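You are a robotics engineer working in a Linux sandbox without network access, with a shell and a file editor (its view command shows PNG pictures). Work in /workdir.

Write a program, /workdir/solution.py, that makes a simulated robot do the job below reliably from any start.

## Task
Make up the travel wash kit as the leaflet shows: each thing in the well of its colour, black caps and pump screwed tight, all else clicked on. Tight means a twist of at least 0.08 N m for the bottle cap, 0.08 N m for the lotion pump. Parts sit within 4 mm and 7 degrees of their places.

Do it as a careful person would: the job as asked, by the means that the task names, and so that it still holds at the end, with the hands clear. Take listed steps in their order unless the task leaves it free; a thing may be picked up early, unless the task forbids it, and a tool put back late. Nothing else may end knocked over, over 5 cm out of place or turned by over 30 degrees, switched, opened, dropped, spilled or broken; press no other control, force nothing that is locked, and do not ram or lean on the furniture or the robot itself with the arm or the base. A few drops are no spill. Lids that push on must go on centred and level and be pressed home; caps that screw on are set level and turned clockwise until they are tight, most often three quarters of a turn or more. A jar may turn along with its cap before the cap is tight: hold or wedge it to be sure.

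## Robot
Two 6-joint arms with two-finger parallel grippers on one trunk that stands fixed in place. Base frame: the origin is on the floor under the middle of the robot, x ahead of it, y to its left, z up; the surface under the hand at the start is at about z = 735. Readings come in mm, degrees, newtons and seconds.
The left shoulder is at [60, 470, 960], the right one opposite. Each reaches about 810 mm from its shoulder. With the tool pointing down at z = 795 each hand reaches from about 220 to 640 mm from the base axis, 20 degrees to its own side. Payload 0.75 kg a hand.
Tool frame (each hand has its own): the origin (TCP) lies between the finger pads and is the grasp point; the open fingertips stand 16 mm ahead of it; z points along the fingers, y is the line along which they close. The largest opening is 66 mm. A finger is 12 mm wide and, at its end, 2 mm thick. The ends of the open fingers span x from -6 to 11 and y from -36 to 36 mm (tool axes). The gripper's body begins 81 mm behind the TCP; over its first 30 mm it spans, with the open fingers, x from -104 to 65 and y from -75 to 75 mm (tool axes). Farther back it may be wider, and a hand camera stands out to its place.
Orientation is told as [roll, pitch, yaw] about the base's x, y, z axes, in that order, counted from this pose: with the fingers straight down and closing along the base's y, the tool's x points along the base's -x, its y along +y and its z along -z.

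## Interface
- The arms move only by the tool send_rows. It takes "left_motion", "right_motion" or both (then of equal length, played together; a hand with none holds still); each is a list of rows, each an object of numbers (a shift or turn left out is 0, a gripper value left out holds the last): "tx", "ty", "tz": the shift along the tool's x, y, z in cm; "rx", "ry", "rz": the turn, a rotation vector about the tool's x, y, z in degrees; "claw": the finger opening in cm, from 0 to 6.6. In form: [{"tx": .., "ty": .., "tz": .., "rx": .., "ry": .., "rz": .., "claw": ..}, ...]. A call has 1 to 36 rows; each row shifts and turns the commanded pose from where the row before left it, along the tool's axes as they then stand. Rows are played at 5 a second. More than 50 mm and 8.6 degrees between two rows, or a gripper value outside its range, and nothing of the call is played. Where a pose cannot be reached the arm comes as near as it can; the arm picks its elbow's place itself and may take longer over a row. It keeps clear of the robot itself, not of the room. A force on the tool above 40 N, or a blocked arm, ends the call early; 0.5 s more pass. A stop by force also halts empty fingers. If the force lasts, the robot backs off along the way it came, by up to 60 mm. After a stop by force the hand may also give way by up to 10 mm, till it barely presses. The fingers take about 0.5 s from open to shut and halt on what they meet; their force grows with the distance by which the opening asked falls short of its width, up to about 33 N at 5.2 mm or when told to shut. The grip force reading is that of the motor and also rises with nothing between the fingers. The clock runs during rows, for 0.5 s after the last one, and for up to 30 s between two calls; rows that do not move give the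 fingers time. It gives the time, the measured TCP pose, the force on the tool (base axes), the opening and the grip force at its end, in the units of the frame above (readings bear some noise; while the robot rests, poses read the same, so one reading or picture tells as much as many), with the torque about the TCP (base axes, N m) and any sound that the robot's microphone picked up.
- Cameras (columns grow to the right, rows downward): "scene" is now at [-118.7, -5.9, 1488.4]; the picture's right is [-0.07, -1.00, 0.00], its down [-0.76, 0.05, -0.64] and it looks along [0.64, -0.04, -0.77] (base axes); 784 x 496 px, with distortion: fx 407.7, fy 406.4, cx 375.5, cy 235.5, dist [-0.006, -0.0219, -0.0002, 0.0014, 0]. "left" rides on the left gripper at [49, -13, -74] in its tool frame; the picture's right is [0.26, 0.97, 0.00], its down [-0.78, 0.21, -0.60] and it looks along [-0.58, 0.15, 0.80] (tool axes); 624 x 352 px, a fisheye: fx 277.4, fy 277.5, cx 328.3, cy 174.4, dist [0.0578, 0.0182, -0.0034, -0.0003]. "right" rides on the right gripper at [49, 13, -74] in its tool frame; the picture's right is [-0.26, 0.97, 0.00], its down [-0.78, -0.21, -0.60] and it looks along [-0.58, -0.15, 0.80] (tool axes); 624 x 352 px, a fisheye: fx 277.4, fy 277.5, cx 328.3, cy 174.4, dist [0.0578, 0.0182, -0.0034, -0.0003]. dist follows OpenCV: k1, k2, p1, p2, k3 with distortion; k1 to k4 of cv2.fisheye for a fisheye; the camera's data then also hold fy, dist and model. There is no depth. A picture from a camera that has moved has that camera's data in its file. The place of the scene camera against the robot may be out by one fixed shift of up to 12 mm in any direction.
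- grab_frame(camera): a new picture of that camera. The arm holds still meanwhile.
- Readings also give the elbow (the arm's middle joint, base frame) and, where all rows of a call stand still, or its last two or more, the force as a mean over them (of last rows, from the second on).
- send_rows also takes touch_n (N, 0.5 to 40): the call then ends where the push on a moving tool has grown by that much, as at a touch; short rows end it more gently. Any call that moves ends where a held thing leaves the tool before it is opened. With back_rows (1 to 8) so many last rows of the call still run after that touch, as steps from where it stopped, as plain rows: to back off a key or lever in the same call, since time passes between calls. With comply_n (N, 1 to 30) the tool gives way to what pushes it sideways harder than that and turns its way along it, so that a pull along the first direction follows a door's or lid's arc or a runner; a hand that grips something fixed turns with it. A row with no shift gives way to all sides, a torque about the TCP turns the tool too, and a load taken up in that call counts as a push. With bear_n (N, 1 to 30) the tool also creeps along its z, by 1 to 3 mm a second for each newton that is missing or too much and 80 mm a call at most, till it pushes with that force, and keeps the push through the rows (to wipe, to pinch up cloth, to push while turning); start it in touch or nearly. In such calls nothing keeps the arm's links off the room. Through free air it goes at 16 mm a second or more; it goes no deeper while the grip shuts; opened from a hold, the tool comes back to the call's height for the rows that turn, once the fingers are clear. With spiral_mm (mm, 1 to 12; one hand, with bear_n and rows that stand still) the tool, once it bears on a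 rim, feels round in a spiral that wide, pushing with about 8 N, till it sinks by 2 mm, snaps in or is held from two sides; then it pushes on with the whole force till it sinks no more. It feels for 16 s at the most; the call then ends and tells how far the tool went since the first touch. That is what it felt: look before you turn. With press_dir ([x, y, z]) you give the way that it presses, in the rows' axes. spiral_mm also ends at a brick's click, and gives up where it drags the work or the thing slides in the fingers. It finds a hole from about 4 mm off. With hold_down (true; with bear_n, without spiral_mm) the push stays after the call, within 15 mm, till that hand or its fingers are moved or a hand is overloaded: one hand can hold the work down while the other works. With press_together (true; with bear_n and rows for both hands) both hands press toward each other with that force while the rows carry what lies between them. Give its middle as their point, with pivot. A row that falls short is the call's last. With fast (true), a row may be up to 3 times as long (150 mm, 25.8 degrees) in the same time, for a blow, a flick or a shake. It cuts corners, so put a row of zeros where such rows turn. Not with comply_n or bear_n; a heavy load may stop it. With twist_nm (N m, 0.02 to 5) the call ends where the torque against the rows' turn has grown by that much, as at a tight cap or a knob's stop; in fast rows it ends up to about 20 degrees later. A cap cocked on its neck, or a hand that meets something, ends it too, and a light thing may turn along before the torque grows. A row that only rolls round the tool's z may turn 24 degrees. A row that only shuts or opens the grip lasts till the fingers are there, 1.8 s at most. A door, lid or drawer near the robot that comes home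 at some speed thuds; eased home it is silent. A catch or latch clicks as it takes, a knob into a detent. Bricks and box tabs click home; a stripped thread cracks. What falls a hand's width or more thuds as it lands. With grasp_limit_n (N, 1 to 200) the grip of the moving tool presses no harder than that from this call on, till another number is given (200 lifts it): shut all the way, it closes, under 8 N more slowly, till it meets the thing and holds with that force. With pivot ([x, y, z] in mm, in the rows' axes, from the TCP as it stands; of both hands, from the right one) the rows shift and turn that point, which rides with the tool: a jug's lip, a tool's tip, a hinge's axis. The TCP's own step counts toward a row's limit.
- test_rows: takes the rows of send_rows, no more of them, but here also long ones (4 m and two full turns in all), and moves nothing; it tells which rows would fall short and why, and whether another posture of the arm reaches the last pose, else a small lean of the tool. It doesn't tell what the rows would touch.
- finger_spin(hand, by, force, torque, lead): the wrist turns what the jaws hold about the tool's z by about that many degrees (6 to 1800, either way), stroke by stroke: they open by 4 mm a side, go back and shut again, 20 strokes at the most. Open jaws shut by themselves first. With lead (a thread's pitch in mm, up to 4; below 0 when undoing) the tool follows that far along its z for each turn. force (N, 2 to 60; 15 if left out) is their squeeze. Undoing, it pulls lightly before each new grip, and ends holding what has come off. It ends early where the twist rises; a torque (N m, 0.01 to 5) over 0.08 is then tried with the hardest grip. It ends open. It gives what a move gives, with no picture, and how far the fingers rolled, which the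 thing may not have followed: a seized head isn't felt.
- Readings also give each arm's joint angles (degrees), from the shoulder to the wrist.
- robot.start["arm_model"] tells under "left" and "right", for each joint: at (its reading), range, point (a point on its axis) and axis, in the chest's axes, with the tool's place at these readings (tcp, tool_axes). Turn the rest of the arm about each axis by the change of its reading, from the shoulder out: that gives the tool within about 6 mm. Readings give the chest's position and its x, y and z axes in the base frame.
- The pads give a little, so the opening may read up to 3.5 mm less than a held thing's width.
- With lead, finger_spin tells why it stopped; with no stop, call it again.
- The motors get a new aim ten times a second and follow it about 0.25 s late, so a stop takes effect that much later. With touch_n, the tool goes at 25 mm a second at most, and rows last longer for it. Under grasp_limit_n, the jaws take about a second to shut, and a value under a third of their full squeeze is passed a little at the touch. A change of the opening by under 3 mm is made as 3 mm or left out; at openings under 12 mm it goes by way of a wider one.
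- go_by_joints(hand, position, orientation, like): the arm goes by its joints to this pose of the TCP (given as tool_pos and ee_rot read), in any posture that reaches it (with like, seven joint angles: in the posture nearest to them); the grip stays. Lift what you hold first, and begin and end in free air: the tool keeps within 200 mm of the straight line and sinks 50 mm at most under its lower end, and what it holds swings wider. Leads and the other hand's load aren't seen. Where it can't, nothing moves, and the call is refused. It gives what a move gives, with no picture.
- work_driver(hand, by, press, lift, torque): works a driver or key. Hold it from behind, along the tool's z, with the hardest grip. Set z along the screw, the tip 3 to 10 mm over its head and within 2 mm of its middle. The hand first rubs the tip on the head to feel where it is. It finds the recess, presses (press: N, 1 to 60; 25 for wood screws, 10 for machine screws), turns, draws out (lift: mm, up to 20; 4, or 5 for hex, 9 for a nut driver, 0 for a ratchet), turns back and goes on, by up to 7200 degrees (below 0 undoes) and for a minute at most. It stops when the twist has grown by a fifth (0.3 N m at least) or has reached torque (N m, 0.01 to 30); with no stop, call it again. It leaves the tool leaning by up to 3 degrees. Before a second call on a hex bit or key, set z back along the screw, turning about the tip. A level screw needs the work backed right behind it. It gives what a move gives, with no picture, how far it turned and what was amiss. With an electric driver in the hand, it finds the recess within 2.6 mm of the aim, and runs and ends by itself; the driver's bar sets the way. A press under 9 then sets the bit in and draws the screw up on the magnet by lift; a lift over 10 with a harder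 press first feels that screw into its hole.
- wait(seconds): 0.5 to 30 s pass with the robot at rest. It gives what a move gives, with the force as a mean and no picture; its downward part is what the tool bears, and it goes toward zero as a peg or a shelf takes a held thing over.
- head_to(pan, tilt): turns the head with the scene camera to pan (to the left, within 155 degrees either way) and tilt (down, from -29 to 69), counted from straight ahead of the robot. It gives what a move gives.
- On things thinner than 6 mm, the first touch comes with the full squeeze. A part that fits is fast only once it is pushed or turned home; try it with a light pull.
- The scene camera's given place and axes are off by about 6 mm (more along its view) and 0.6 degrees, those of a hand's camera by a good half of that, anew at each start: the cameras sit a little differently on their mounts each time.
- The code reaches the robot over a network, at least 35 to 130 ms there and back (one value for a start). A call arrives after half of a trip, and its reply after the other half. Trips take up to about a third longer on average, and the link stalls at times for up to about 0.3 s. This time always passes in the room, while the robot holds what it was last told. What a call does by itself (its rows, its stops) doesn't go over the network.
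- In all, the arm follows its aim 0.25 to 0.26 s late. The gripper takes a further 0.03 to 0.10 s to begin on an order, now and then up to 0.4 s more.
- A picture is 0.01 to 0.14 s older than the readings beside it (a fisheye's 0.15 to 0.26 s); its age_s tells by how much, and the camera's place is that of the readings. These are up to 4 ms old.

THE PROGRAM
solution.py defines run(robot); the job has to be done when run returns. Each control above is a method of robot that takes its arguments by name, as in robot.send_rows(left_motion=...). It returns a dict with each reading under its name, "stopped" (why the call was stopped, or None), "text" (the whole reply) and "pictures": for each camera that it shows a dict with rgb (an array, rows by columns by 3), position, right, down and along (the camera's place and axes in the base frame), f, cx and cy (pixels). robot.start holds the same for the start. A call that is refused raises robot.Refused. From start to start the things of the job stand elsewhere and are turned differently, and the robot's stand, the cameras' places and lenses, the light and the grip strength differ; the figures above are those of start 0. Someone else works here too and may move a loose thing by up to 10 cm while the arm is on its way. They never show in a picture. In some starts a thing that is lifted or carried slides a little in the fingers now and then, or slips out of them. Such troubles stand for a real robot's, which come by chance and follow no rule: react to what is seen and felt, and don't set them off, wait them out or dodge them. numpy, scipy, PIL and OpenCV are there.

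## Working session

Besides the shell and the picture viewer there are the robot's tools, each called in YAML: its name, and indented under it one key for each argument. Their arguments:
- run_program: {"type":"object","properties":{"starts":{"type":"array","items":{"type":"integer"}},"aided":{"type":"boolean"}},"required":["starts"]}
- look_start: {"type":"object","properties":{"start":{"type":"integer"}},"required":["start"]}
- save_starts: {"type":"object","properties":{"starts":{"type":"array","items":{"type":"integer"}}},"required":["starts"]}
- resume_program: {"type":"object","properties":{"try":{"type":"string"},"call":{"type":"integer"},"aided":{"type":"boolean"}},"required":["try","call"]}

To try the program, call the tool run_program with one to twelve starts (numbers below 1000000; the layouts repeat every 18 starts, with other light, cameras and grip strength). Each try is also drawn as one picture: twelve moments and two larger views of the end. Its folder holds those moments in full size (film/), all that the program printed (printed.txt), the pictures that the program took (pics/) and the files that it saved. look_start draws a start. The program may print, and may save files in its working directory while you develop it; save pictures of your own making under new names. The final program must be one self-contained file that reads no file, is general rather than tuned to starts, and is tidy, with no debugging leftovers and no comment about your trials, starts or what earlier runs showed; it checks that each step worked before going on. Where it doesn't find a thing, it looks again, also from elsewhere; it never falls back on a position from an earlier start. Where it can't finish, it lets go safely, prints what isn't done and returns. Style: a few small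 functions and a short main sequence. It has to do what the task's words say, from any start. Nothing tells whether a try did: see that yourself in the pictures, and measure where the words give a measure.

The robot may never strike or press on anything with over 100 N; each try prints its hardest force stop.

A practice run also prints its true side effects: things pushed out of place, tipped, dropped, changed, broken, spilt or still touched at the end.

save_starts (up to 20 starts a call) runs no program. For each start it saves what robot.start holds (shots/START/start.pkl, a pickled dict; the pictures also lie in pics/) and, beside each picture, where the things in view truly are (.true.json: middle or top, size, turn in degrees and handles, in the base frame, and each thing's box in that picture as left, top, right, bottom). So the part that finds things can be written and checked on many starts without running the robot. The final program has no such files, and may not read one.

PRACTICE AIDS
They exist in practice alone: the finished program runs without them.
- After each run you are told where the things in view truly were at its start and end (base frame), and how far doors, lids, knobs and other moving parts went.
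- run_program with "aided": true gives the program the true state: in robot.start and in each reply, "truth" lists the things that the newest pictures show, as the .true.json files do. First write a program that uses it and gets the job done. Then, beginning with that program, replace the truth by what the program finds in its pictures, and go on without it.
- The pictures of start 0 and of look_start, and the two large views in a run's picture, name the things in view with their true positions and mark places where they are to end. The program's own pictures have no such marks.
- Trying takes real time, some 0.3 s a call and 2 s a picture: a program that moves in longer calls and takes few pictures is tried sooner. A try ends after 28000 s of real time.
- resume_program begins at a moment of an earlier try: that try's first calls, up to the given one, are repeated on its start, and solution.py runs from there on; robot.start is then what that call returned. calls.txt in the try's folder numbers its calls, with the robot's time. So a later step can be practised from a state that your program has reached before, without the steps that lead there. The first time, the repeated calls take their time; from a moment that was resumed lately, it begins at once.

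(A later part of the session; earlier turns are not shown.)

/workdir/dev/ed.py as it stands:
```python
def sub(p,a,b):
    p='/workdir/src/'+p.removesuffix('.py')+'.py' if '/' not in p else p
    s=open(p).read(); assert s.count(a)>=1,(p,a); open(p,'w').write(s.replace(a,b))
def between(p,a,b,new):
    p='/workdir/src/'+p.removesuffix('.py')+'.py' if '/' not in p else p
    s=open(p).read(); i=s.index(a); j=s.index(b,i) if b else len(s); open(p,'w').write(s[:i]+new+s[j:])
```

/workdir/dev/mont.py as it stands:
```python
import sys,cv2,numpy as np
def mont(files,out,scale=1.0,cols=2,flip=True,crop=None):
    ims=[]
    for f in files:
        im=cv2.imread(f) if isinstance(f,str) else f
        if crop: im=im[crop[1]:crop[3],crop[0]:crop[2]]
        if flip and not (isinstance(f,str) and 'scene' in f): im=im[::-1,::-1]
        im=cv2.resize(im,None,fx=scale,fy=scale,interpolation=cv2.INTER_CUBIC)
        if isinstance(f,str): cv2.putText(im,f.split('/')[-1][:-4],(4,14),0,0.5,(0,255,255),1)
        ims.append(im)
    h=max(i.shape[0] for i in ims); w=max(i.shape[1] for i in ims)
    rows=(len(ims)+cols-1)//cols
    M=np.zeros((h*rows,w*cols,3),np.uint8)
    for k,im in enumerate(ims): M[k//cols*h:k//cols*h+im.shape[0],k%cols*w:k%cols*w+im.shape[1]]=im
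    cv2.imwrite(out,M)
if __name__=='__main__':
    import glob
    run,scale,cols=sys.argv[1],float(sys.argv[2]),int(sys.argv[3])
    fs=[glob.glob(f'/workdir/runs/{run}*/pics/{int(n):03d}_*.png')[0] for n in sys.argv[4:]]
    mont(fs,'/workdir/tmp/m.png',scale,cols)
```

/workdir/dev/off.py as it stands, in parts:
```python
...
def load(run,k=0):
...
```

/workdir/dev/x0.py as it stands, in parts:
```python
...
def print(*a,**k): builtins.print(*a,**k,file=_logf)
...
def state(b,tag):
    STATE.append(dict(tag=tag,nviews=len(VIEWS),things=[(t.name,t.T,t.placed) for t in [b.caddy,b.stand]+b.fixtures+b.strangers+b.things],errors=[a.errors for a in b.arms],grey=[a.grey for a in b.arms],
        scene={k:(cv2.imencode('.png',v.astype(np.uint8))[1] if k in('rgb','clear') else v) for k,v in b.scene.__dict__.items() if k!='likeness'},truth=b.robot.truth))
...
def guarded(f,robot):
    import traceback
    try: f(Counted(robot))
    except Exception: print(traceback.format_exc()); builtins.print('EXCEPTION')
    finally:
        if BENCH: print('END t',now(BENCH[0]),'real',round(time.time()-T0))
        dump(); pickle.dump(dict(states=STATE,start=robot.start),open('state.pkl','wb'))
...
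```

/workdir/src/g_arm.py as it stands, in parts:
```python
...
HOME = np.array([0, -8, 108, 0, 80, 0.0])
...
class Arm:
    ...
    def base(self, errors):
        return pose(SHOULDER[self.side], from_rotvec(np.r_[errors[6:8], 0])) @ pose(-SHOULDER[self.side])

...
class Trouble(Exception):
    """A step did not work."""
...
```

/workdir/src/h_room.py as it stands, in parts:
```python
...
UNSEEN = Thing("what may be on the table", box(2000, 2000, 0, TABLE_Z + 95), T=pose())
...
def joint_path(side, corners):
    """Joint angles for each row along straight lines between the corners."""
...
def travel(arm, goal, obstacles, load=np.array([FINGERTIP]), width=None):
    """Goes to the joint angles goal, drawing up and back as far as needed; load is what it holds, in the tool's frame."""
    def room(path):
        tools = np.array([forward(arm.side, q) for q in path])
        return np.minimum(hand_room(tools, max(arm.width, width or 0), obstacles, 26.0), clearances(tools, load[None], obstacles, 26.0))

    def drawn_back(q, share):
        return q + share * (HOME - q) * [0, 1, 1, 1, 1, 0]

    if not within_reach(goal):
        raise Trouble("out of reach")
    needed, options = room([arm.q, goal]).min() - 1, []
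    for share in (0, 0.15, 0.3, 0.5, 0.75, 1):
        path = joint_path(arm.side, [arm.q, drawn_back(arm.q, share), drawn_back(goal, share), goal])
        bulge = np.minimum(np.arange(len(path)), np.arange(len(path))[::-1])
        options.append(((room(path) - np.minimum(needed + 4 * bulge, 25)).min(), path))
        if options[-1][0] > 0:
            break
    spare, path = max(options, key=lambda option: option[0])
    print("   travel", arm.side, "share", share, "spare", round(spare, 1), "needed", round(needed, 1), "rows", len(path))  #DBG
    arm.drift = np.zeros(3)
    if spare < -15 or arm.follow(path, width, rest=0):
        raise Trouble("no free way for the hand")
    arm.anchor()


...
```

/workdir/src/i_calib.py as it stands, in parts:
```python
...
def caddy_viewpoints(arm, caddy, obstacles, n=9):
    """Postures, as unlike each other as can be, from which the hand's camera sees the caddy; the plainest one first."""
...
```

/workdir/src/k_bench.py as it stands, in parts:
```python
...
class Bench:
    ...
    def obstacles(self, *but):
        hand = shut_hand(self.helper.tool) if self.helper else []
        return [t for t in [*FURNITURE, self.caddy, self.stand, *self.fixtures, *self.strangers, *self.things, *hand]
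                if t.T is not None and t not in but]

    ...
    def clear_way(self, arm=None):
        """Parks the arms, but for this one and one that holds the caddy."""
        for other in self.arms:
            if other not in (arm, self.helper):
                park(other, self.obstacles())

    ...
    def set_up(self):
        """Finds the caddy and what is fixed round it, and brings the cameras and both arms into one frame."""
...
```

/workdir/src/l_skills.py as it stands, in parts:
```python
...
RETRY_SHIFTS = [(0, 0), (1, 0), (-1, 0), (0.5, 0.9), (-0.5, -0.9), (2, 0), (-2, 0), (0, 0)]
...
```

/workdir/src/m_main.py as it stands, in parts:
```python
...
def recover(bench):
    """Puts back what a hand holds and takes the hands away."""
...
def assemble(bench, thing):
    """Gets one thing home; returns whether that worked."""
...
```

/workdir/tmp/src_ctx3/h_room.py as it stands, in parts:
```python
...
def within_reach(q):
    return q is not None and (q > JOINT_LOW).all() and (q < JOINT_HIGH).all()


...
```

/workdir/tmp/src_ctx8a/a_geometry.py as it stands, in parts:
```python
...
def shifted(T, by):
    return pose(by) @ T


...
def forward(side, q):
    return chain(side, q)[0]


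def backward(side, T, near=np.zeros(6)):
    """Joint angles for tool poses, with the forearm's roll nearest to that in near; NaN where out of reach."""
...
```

```bash
cd /workdir && cat dev/x0.py dev/x11.py dev/x12.py dev/x10.py dev/sm.sh dev/sec.sh dev/off.py dev/g5.py dev/build.py; ls runs; df -h . | tail -1
```

```text
import pickle, time
np.set_printoptions(precision=2, suppress=True, linewidth=220)
LOG=[]
import builtins
_logf=open('log.txt','a',buffering=1)
def print(*a,**k): builtins.print(*a,**k,file=_logf)
def show(arm,tag,target=None):
    r=arm.reply; s=arm.side; T=arm.tool
    aimq=backward(s,arm.aim,arm.read)
    txt=[l for l in r['text'].split('\n') if any(w in l.lower() for w in ('sound','click','heard','felt','went','stop','thud','crack'))]
    print(tag,'t',r['time'],'p',T[:3,3],*(('err',T[:3,3]-target[:3,3],to_rotvec(T[:3,:3]@target[:3,:3].T)) if target is not None else ()),'F',np.array(r.get(s+'_mean force',r[s+'_contact_force'])),'M',np.array(r[s+'_moment']),'w',arm.width,r[s+'_grip_force'],r['stopped'] or '')
    LOG.append((tag,dict(side=s,read=arm.read.copy(),q=arm.q,aim=arm.aim.copy(),aimq=aimq,target=target,way=arm.way.copy(),r={k:v for k,v in r.items() if k not in('truth','pictures')})))
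def dump(): pickle.dump(SENT,open('sent.pkl','wb')); pickle.dump(LOG,open('log.pkl','wb')); pickle.dump((VIEWS,DRAWN),open('views.pkl','wb'))
NPIC=[0]
def draw(view,thing,T):
    E=placed(T,thing.outline(apply(inverse(T),view.eye))); im=cv2.resize(np.clip((view.rgb[...,::-1]/255)**.75*255,0,255).astype(np.uint8),None,fx=2,fy=2,interpolation=cv2.INTER_CUBIC)
    uv=view.pixels(E[:,0])*2+.5
    for u in uv: cv2.circle(im,(int(u[0]*16),int(u[1]*16)),10,(255,0,0),-1,cv2.LINE_AA,4)
    c=np.clip(uv.mean(0),[250,220],[998,484]).astype(int) if len(uv) else np.array([624,352])
    im=im[c[1]-220:c[1]+220,c[0]-250:c[0]+250][::-1,::-1].copy(); cv2.putText(im,f'{NPIC[0]} {thing.name}',(4,16),0,.55,(0,255,255),1)
    cv2.imwrite(f'o{NPIC[0]:03d}.jpg',im); DRAWN.append((len(VIEWS)-1,thing.name,T)); print('        ^o',NPIC[0]); NPIC[0]+=1
DRAWN=[]
class Counted:
    def __init__(s,robot,n=0): s.robot=robot; s.start=robot.start; s.Refused=robot.Refused; s.n=n; s.truth=None
    def __getattr__(s,k):
        f=getattr(s.robot,k)
        def g(**kw):
            s.n+=1; r=f(**kw); s.truth=r.get('truth',s.truth)
            if k!='grab_frame':
                for l in r['text'].split('\n'):
                    if not any(l.startswith(w) for w in ('left_','right_','time','chest','head pan','Truly','truly')) and l.strip() and 'joints allow' not in l and 'stops so far' not in l.lower(): print('      TEXT',s.n,l[:260])
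            return r
        return g
def report(view,thing,prior,fitted):
    T,share,count=fitted
    print("      see",thing.name,(T-prior)[:3,3],to_rotvec(T[:3,:3]@prior[:3,:3].T),round(share,2),count); draw(view,thing,T)
VIEWS=[]
_look=Arm.look
def look(self):
    v=_look(self); w=copy.copy(v); w.rgb=cv2.imencode('.jpg',np.clip(v.rgb+.5,0,255).astype(np.uint8),[1,97,cv2.IMWRITE_JPEG_SAMPLING_FACTOR,cv2.IMWRITE_JPEG_SAMPLING_FACTOR_444])[1]; w.clear=cv2.imencode('.png',v.clear.astype(np.uint8))[1]; w.n=NPIC[0]; w.__dict__.pop('likeness',0); w.side=self.side; VIEWS.append(w.__dict__); return v
Arm.look=look
def snap(a,tag=''):
    v=a.look(); im=cv2.resize(np.clip((v.rgb[...,::-1]/255)**.75*255,0,255).astype(np.uint8),None,fx=2,fy=2,interpolation=cv2.INTER_CUBIC)
    c=np.clip(v.pixels(apply(a.tool,FINGERTIP))*2,[250,220],[998,484]).astype(int)
    im=im[c[1]-220:c[1]+220,c[0]-250:c[0]+250][::-1,::-1].copy(); cv2.putText(im,f'{NPIC[0]} {tag}',(4,16),0,.55,(0,255,255),1)
    cv2.imwrite(f'o{NPIC[0]:03d}.jpg',im); print('      #o',NPIC[0],tag); NPIC[0]+=1; return v

SENT=[]
_send=Arm.send
def send(self,rows,**o):
    r=_send(self,rows,**o); SENT.append((self.side,'send',self.read.copy(),backward(self.side,self.aim,self.read),self.way.copy(),self.push.copy(),self.width,len(rows))); return r
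Arm.send=send
_anchor=Arm.anchor
def anchor(self):
    _anchor(self); SENT.append((self.side,'anchor',self.read.copy(),backward(self.side,self.aim,self.read),self.way.copy(),self.push.copy(),self.width,0))
Arm.anchor=anchor
def tr(b,*names):
    print('   TRUTH',*[f"{t['name'][:12]} {t['centre']} y{t['yaw']} t{t['tilt']};" for t in b.robot.truth if any(n in t['name'] for n in names) and t['centre'][2]>750]) if getattr(b.robot,'truth',None) else 0

_run=run; _assemble=assemble; _set_up=Bench.set_up; STATE=[]; BENCH=[]
def state(b,tag):
    STATE.append(dict(tag=tag,nviews=len(VIEWS),things=[(t.name,t.T,t.placed) for t in [b.caddy,b.stand]+b.fixtures+b.strangers+b.things],errors=[a.errors for a in b.arms],grey=[a.grey for a in b.arms],
        scene={k:(cv2.imencode('.png',v.astype(np.uint8))[1] if k in('rgb','clear') else v) for k,v in b.scene.__dict__.items() if k!='likeness'},truth=b.robot.truth))
def now(b): return max(a.reply['time'] for a in b.arms)
def assemble(b,th):
    print('=====',th.name,'t',now(b),'call',b.robot.n,'real',round(time.time()-T0)); state(b,th.name); ok=_assemble(b,th); return ok
def set_up(b):
    BENCH.append(b); _set_up(b); state(b,'set up')
Bench.set_up=set_up
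T0=time.time()
def guarded(f,robot):
    import traceback
    try: f(Counted(robot))
    except Exception: print(traceback.format_exc()); builtins.print('EXCEPTION')
    finally:
        if BENCH: print('END t',now(BENCH[0]),'real',round(time.time()-T0))
        dump(); pickle.dump(dict(states=STATE,start=robot.start),open('state.pkl','wb'))
def run(robot): guarded(_run,robot)
ATTEMPTS=3; RETRY_SHIFTS=RETRY_SHIFTS[:6]
def whole(robot):
    b=Bench(robot); b.set_up()
    for t in b.things:
        if t.base and not t.base.placed: continue
        try: assemble(b,t)
        except robot.Refused as e: print('REFUSED',e); recover(b)
    b.clear_way(); state(b,'end')
def run(robot): guarded(whole,robot)
ATTEMPTS=2; RETRY_SHIFTS=RETRY_SHIFTS[:4]
def part(robot):
    b=Bench(robot); b.set_up()
    k=int(abs(robot.start['left_tool_pos'][0])*10)%2
    print('variant',k)
    for i in ([0,3,6],[2,5,8])[k]:
        t=b.things[i]
        if not assemble(b,t): break
        if i==3:
            t.fast=False; assemble(b,t)
    b.clear_way(); state(b,'end')
def run(robot): guarded(part,robot)
ATTEMPTS=2; RETRY_SHIFTS=RETRY_SHIFTS[:6]
def second_half(robot):
    b=Bench(robot); b.set_up()
    for t in b.things[:3]: b.fixtures.insert(0,Thing('virtual',box(17,17,0,100),T=b.seat(t)))
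    for t in b.things[9:]:
        if t.base and not t.base.placed: continue
        try: assemble(b,t)
        except robot.Refused as e: print('REFUSED',e); recover(b)
    b.clear_way(); state(b,'end')
def run(robot): guarded(second_half,robot)
#!/bin/bash
# usage: sm.sh RUN  -> one compact line per thing
python3 - "$@" <<'P'
import sys,glob,re
for d in sorted(glob.glob(f'/workdir/runs/{sys.argv[1]}*')):
    out=['--- '+d.split('/')[-1]]
    for l in open(d+'/log.txt'):
        l=l.rstrip()
        if l.startswith('====='): m=re.match(r'===== (.*) t (\d+)',l); out.append(f'{m[1][-11:]}@{m[2]}')
        elif m:=re.match(r'  plan .* ([\d.]+) (left|right) (\d+) w .* (True|False)',l): out[-1]+=f' {m[2][0].upper()}{m[3]}'+('' if m[4]=='True' else '>stage')
        elif m:=re.match(r'   INSPECT .* (True|False) \[(.*)\] ([\d.]+)',l): out[-1]+=f' z{float(m[2].split()[2]):.1f}/t{m[3]}' if m[1]=='True' else ' unseen'
        elif m:=re.match(r'\s+#o (\d+) blocked',l): out[-1]+=f' BLOCK(o{m[1]})'
        elif m:=re.match(r'\s+down (\d+)',l): out[-1]=re.sub(r' p\d+( snap)?$',r'\1',out[-1])+f' p{m[1]}'
        elif m:=re.match(r'\s+#o (\d+) pushed',l): out[-1]+=f' PUSHED(o{m[1]})'
        elif m:=re.match(r'\s+left (-?\d+) (True|False)',l): out[-1]+=f' {m[1]}{"!" if m[2]=="True" else ""}' if int(m[1])<60 or m[2]=='True' else ''
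        elif m:=re.match(r'\s+TEXT \d+ (.*)',l): out[-1]+=' snap' if m[1]=='heard: snap' else f' <{m[1][:75]}>'
        elif m:=re.match(r'\s+hollow ([-\d.e]+)',l): out[-1]+=f' h{float(m[1]):.2f}'

        elif re.match(r'[a-zA-Z]',l): out[-1]+=' ['+(l.split(': ')[-1] if l[0].islower() else l)[:90]+']'
    print(' | '.join(out))
P
#!/bin/bash
# usage: sec.sh RUN nth-section(1..) maxlines [drop regex]
bash /workdir/dev/pr.sh $1 "search|TRUTH$|${4:-travel}" | awk -v n=$2 '/=====/{k++} k==n' | sed 's/ t [0-9.]* p \[[^]]*\]//; s/drift \(\[[^]]*\]\).*/d \1/; s/^ *//; s/glide miss/g/; s/\(\.[0-9]\)[0-9]\([] ]\)/\1\2/g; s/stopped in row.*//' | cut -c1-150 | head -$3
# offline bench from a run's state.pkl
import sys,pickle; sys.path.insert(0,'/workdir/dev')
from lib import *
class FakeRobot:
    class Refused(Exception): pass
    def __init__(s,start): s.start=start
def load(run,k=0):
    run=sorted(glob.glob(f'/workdir/runs/{run}'))[-1]
    P=pickle.load(open(run+'/state.pkl','rb')); V,_=pickle.load(open(run+'/views.pkl','rb'))
    st=P['states'][k] if isinstance(k,int) else [s for s in P['states'] if s['tag']==k][0]
    b=Bench(FakeRobot(P['start']))
    b.fixtures=[Thing('leaflet',LEAFLET),Thing('leaflet',LEAFLET),Thing('wall',box(100,2000,0,2000))]
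    for t,(n,T,p) in zip([b.caddy,b.stand]+b.fixtures+b.strangers+b.things,st['things']): t.T,t.placed=T,p
    for a,e,g in zip(b.arms,st['errors'],st['grey']): a.errors,a.grey=(e if len(e)==14 else np.r_[e[:6],0,0,e[9:]]),g
    b.scene=mkview(st['scene']); own,other=b.fixtures[:2]
    on_table, aside = TABLE[..., 0] > own.T[0, 3] - 335, other.T[1, 3] - TABLE[..., 1]
    b.ours, b.theirs = on_table & (aside > 170), on_table & (aside < 350)
    b.views=[mkview(v) for v in V]; b.truth=P['start'].get('truth',[]); b.P=P; b.run=run
    for v in b.views:
        a=b.arms[v.side=='right']; v.T=a.camera(v.read,a.errors); v.grey=a.grey
    return b
def show_all(b,v,things,scale=2):
    im=None
    for th in things:
        if th.T is not None and th.shape.high<500: im=overlay(v,placed(th.T,th.shape.outline(apply(inverse(th.T),v.eye))),scale=scale,im=im)
    return im
# offline planning of the whole job from logged set-ups
import sys,re,io,contextlib; sys.path.insert(0,'/workdir/dev')
from off import *
import lib
for run in sys.argv[1:]:
    b=load(run,0); out=[]; t0=time.time()
    for th in b.things:
        if th.T is None: out.append(th.name+':NONE'); th.T=b.seat(th); th.placed=True; continue
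        buf=io.StringIO(); t1=time.time()
        with contextlib.redirect_stdout(buf):
            try:
                for k in range(3):
                    grip,goal,final=plan_carry(b,th); th.T=goal
                    if final: break
                th.placed=True
                if th.fixing=='screw': plan_strokes(b,th)
                else:
                    g=plan_push(b,th); print('  push',g.arm.side[0],round(180-tilt(g.hand)))
            except Trouble as e: print('  FAIL',e); th.T=b.seat(th); th.placed=True
        print(th.name,round(time.time()-t1,1),re.sub(r'\s+',' ',re.sub(r'\[.*?\]','',buf.getvalue().replace(th.name,''))))
import glob,sys
parts=[open(f).read().rstrip('\n') for f in sorted(glob.glob('/workdir/src/*.py'))]+[open('/workdir/dev/'+f+'.py').read() for f in sys.argv[1:] if f!='final']
s='\n\n\n'.join(parts)+'\n'
if 'final' in sys.argv: s=''.join(l for l in s.splitlines(True) if '#DBG' not in l)
compile(s,'solution.py','exec'); open('/workdir/solution.py','w').write(s); print(len(s.splitlines()),'lines')
002_start1
003_start0
004_start0
004_start1
004_start2
004_start5
005_start0
005_start1
005_start6
006_start0
007_start4
007_start5
008_start4
009_start4
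010_start0
011_start0
012_start0
013_start0
014_start0
015_start0
016_start0
017_start0
018_start0
019_start0
020_start0
021_start18
021_start19
021_start20
021_start21
021_start22
021_start23
021_start24
021_start25
021_start26
022_start27
022_start28
022_start29
022_start30
022_start31
022_start32
022_start33
022_start34
022_start35
023_start36
023_start38
023_start40
023_start42
024_start43
024_start44
024_start45
024_start46
025_start47
025_start48
025_start49
025_start50
025_start51
025_start52
026_start53
026_start54
026_start55
026_start56
026_start57
026_start58
027_start53
027_start58
027_start59
/dev/vda        252G  3.8G   78G   5% /
```

```bash
cd /workdir && grep -n "travel\|recover\|=====\|: " runs/026_start56/log.txt | tail -40 | cut -c1-160; cat dev/lib.py | head -60; grep -h "travel" runs/02[456]*/log.txt | awk '{print $4, ($6<0?"neg":"ok")}' | sort | uniq -c; grep -h "travel" runs/02[456]*/log.txt | awk '$6<-3' | head -30
```

```text
22:   travel left share 0 spare 1.0 needed 25.0 rows 32
23:   travel right share 0 spare 1.0 needed 25.0 rows 16
26:   travel right share 0 spare 1.0 needed 25.0 rows 21
29:   travel right share 0 spare 1.0 needed 25.0 rows 11
32:   travel right share 0 spare 1.0 needed 25.0 rows 15
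35:   travel right share 0 spare 1.0 needed 25.0 rows 16
38:   travel right share 0 spare 1.0 needed 25.0 rows 8
41:   travel right share 0 spare 1.0 needed 25.0 rows 20
45:   travel left share 0 spare 1.0 needed 25.0 rows 13
46:   travel left share 0 spare 1.0 needed 25.0 rows 10
47:   travel left share 0 spare 1.0 needed 25.0 rows 9
48:   travel left share 0 spare 1.0 needed 25.0 rows 10
49:   travel left share 0 spare 1.0 needed 25.0 rows 27
50:   travel right share 0 spare 1.0 needed 25.0 rows 9
51:   travel right share 0 spare 1.0 needed 25.0 rows 10
76:===== lotion bottle t 139.4 call 84 real 1439
77:   travel right share 0 spare 1.0 needed 25.0 rows 12
79:   travel left share 0 spare 1.0 needed 25.0 rows 24
83:   travel left share 0 spare 1.0 needed 25.0 rows 19
98:   travel left share 0.3 spare 1.0 needed 25.0 rows 24
109:   travel left share 0 spare 1.0 needed 11.2 rows 25
110:   travel right share 0 spare 1.0 needed 25.0 rows 25
125:   travel right share 0.15 spare 1.0 needed 25.0 rows 22
154:   travel right share 0.15 spare 1.0 needed 12.1 rows 15
160:===== lotion pump t 312.5 call 165 real 1674
161:   travel right share 0 spare 1.0 needed 25.0 rows 17
164:   travel right share 0 spare 1.0 needed 25.0 rows 24
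181:   travel right share 1 spare -11.6 needed 21.0 rows 33
212:lotion pump: it does not go into its seat
213:   travel right share 1 spare -18.6 needed 25.0 rows 57
214:   travel right share 0 spare 1.0 needed 25.0 rows 31
218:   travel left share 0 spare 1.0 needed 25.0 rows 13
219:   travel left share 0 spare 1.0 needed 25.0 rows 10
220:   travel left share 0 spare 1.0 needed 25.0 rows 9
221:   travel left share 0 spare 1.0 needed 25.0 rows 10
222:   travel left share 0 spare 1.0 needed 25.0 rows 28
223:   travel right share 0 spare 1.0 needed 25.0 rows 9
224:   travel right share 0 spare 1.0 needed 25.0 rows 10
227:lotion pump: it is nowhere to be seen
228:   travel right share 0 spare 1.0 needed 25.0 rows 11
import glob, pickle, sys, time, json
for _f in sorted(glob.glob('/workdir/src/*.py')): exec(compile(open(_f).read(), _f, 'exec'))
sys.path.insert(0,'/workdir/dev')
from mont import mont
np.set_printoptions(precision=2, suppress=True, linewidth=200)
def reading_pose(side, r):
    return pose(r[side+'_tool_pos'], Rotation.from_euler('xyz', r[side+'_ee_rot'], degrees=True).as_matrix() @ DOWN)
def reading_q(side, r):
    q=np.delete(np.array(r[side+'_joint angles']),2)*([-1,1,1,-1,1,-1] if side=='left' else 1)
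    return q
def truth_caddy(truth):
    t=[t for t in truth if 'caddy' in t['name']][0]
    return pose(np.array(t['centre'])+[0,0,16],turn(Z,t['yaw']))
def mkview(d):
    v=View.__new__(View); v.__dict__.update(d)
    if v.rgb.ndim==1: v.rgb,v.clear=cv2.imdecode(v.rgb,1),cv2.imdecode(v.clear,0)
    v.rgb=v.rgb.astype(np.float32); v.clear=v.clear.astype(np.float32); return v
def survey_data(S):
    run=sorted(glob.glob(f'/workdir/runs/02[1-9]_start{S}/data.pkl'))[-1][:-9]
    D=pickle.load(open(run+'/data.pkl','rb')); V,_=pickle.load(open(run+'/views.pkl','rb')); D['views']=[mkview(v) for v in V]; return D
def sv(S):
    D=pickle.load(open(f'/workdir/tmp/sv{S}.pkl','rb')); D['views']=[mkview(v) for v in D['views']]; return D
def reg_scene(D,k=1,C=None):
    v=View(D['scene'][k][0])
    G=search_caddy(v,pose([480,0,767],turn(Z,-90)),220,range(-20,21,4),(1,))
    T,share,n=fit_caddy(v,G,(8,8,8,.6,.6,3),(4,3,2,2)); v.T=(D['caddy'] if C is None else C)@inverse(T)@v.T; return v
def overlay(v,edges,scale=2,colour=(255,0,0),im=None):
    if im is None: im=cv2.resize(np.clip((v.rgb[...,::-1]/255)**.8*255,0,255).astype(np.uint8),None,fx=scale,fy=scale,interpolation=cv2.INTER_CUBIC)
    for u in v.pixels(edges[:,0])*scale+(scale-1)/2: cv2.circle(im,(int(u[0]*16),int(u[1]*16)),12,colour,-1,cv2.LINE_AA,4)
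    return im
def true_things(D):
    """things with true poses in the calibrated frame"""
    truth=list(D['truth'])
    for tr in [x[1] for x in D['scene']]+D['hand_truth']:
        for t in tr:
            if not any(t['name']==u['name'] and np.linalg.norm(np.subtract(t['centre'],u['centre']))<5 for u in truth): truth.append(t)
    things=kit(); used=set(); S=D['caddy']@inverse(truth_caddy(truth))
    for th in things:
        for i,t in enumerate(truth):
            if t['name']==th.name and i not in used:
                used.add(i); c=np.array(t['centre'])
                if t['tilt']>45: th.T=S@pose(c,turn(Z,t['yaw'])@turn(Y,90))@pose(-Z*(th.shape.low+th.shape.high)/2)
                else: th.T=S@pose([c[0],c[1],788 if 'head' in th.name else TABLE_Z],turn(Z,t['yaw']))
                th.truth=t; break
    return things
   1336 0 ok
    173 0.15 ok
     35 0.3 ok
      2 0.5 ok
     23 1 neg
   travel right share 1 spare -4.3 needed 20.3 rows 28
   travel right share 1 spare -4.2 needed 20.2 rows 28
   travel left share 1 spare -7.3 needed 20.9 rows 53
   travel left share 1 spare -10.2 needed 25.0 rows 19
   travel left share 1 spare -7.4 needed 25.0 rows 61
   travel right share 1 spare -4.3 needed 11.7 rows 29
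   travel right share 1 spare -4.6 needed 9.9 rows 24
   travel right share 1 spare -3.2 needed 10.4 rows 24
   travel right share 1 spare -6.9 needed 18.6 rows 32
   travel right share 1 spare -3.5 needed 23.2 rows 22
   travel right share 1 spare -11.6 needed 21.0 rows 33
   travel right share 1 spare -18.6 needed 25.0 rows 57
```

```bash
cd /workdir && cat dev/ed.py && python3 - <<'E'
import sys; sys.path.insert(0,'dev')
from ed import *
between('h_room','    def drawn_back(q, share):','        bulge =','''    def way_out(q, rise, share):
        higher = backward(arm.side, shifted(forward(arm.side, q), rise * Z), q)
        higher = higher if within_reach(higher) else q
        return [q, higher, higher + share * (HOME - higher) * [0, 1, 1, 1, 1, 0]]

    if not within_reach(goal):
        raise Trouble("out of reach")
    needed, options = room([arm.q, goal]).min() - 1, []
    for rise, share in ((0, 0), (0, 0.15), (0, 0.3), (50, 0.15), (50, 0.5), (100, 0.2), (100, 0.6), (160, 0.3), (160, 1), (0, 1)):
        path = joint_path(arm.side, way_out(arm.q, rise, share) + way_out(goal, rise, share)[::-1])
''')
sub('h_room','"share", share,','"share", f"{rise}/{share}",')
E
sed -n 58,85p src/h_room.py
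cat > dev/x11.py <<'E'
ATTEMPTS=3; RETRY_SHIFTS=RETRY_SHIFTS[:6]
def whole(robot):
    import traceback
    b=Bench(robot); b.set_up(); errors=0
    for t in b.things:
        if t.base and not t.base.placed: continue
        try: assemble(b,t)
        except robot.Refused as e: print('REFUSED',e); recover(b)
        except Exception:
            print(traceback.format_exc()); errors+=1
            if errors>1: raise
            recover(b)
    b.clear_way(); state(b,'end')
def run(robot): guarded(whole,robot)
E
python3 - <<'E'
s=open('/workdir/dev/sm.sh').read()
s=s.replace("\n\n        elif re.match(r'[a-zA-Z]'","""
        elif 'SLID' in l: out[-1]+=' SLID'
        elif m:=re.match(r'\\s+PULL changed (\\S+) (\\d+)',l): out[-1]+=f' PULL{float(m[1]):.2f}/{m[2]}'
        elif re.match(r'[a-zA-Z]'""")
open('/workdir/dev/sm.sh','w').write(s)
E
time python3 dev/g5.py 025_start47 | cut -c1-150
```

```text
def sub(p,a,b):
    p='/workdir/src/'+p.removesuffix('.py')+'.py' if '/' not in p else p
    s=open(p).read(); assert s.count(a)>=1,(p,a); open(p,'w').write(s.replace(a,b))
def between(p,a,b,new):
    p='/workdir/src/'+p.removesuffix('.py')+'.py' if '/' not in p else p
    s=open(p).read(); i=s.index(a); j=s.index(b,i) if b else len(s); open(p,'w').write(s[:i]+new+s[j:])
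    """Goes to the joint angles goal, drawing up and back as far as needed; load is what it holds, in the tool's frame."""
    def room(path):
        tools = np.array([forward(arm.side, q) for q in path])
        return np.minimum(hand_room(tools, max(arm.width, width or 0), obstacles, 26.0), clearances(tools, load[None], obstacles, 26.0))

    def way_out(q, rise, share):
        higher = backward(arm.side, shifted(forward(arm.side, q), rise * Z), q)
        higher = higher if within_reach(higher) else q
        return [q, higher, higher + share * (HOME - higher) * [0, 1, 1, 1, 1, 0]]

    if not within_reach(goal):
        raise Trouble("out of reach")
    needed, options = room([arm.q, goal]).min() - 1, []
    for rise, share in ((0, 0), (0, 0.15), (0, 0.3), (50, 0.15), (50, 0.5), (100, 0.2), (100, 0.6), (160, 0.3), (160, 1), (0, 1)):
        path = joint_path(arm.side, way_out(arm.q, rise, share) + way_out(goal, rise, share)[::-1])
        bulge = np.minimum(np.arange(len(path)), np.arange(len(path))[::-1])
        options.append(((room(path) - np.minimum(needed + 4 * bulge, 25)).min(), path))
        if options[-1][0] > 0:
            break
    spare, path = max(options, key=lambda option: option[0])
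    print("   travel", arm.side, "share", f"{rise}/{share}", "spare", round(spare, 1), "needed", round(needed, 1), "rows", len(path))  #DBG
    arm.drift = np.zeros(3)
    if spare < -15 or arm.follow(path, width, rest=0):
        raise Trouble("no free way for the hand")
    arm.anchor()


def is_parked(arm):
shampoo bottle 4.0  plan 7.1 left 48 w 34 49 -96 -90 True push l 36 
conditioner bottle 6.0  plan 4.9 left 12 w 34 49 -25 -40 False plan 2.4 right 30 w 34 49 -40 -90 True push r 24 
lotion bottle 6.6  plan 3.4 left 0 w 34 49 -148 -120 False plan 1.1 right 24 w 34 49 60 90 True push r 12 
bottle nozzle 0.6  plan 5.1 left 30 w 19.4 34.4 -27 -45 True push l 36 
bottle nozzle 0.7  plan 4.1 right 24 w 19.4 34.4 27 36 True push r 24 
lotion pump 7.4  plan 6.0 right 66 w 31 46 -89 27 True strokes right 18 84 96 helper 30 1.18 
bottle cap 7.4  plan 4.3 left 42 w 28 43 -18 -54 True strokes left 42 -6 78 helper 15 0.81 
bottle cap 7.8  plan 2.8 right 24 w 28 43 63 36 True strokes right 30 90 96 helper 60 1.01 
pump cover 0.6  plan 2.2 right 12 w 31 46 81 36 True push r 12 
day cream pot 0.7  plan 3.5 left 18 w 38 53 -54 -45 True push l 18 
night cream pot 0.8  plan 3.5 right 18 w 38 53 63 36 True push r 18 
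toothbrush handle 0.8  plan 0.5 right 12 w 20 35 18 9 True push r 6 
lip balm 0.9  plan 1.6 right 30 w 20 35 63 63 True push r 6 
pot lid 0.7  plan 5.5 left 18 w 39 54 63 -45 True push l 18 
pot lid 0.8  plan 6.4 left 30 w 39 54 -135 -54 True push r 18 
toothbrush head 0.8  plan 5.7 right 6 w 13 28 -75 -90 True push r 12 
brush cover 1.0  plan 5.8 right 78 w 22 37 24 36 True push r 12 
real	0m50.537s
user	0m49.435s
sys	0m1.179s
```

```bash
cd /workdir && python3 dev/build.py x0 x11 && cat > tmp/t.py <<'E'
import sys; sys.path.insert(0,'/workdir/dev')
from off import *
b=load('025_start47',0)
for a in b.arms:
    t=time.time(); Q=caddy_viewpoints(a,b.caddy.T,[o for o in b.obstacles() if o not in b.things]+[UNSEEN]); print(np.array(Q).round(0),time.time()-t)
E
python3 tmp/t.py
```

```text
2035 lines
[[ -52.   37.   68.    1.   60.   -3.]
 [ -66.   44.   63.   40.   42. -160.]
 [ -35.   44.   59.  -35.   43. -157.]
 [ -55.   56.   27.   -4.   82.  -61.]
 [ -50.   29.   91.  -40.   22.  -48.]
 [ -64.   48.   53.   46.   72.   63.]
 [ -49.   28.   93.   42.   21.   71.]
 [ -43.   56.   28.   -4.   66.  157.]
 [ -42.   34.   77.  -13.   24.  167.]] 0.19403457641601562
[[  45.   37.   61.    0.   82.    3.]
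 [  61.   40.   65.  -46.   57. -155.]
 [  25.   34.   77.   25.   47. -151.]
 [  27.   56.   31.   12.   84. -130.]
 [  43.   18.  105.  -48.   20.  -89.]
 [  54.   24.   92.  -11.   34.   94.]
 [  61.   51.   45.  -27.   70.  140.]
 [  29.   54.   32.   24.   76.  155.]
 [  22.   30.   91.   54.   35.  156.]] 0.21953034400939941
```

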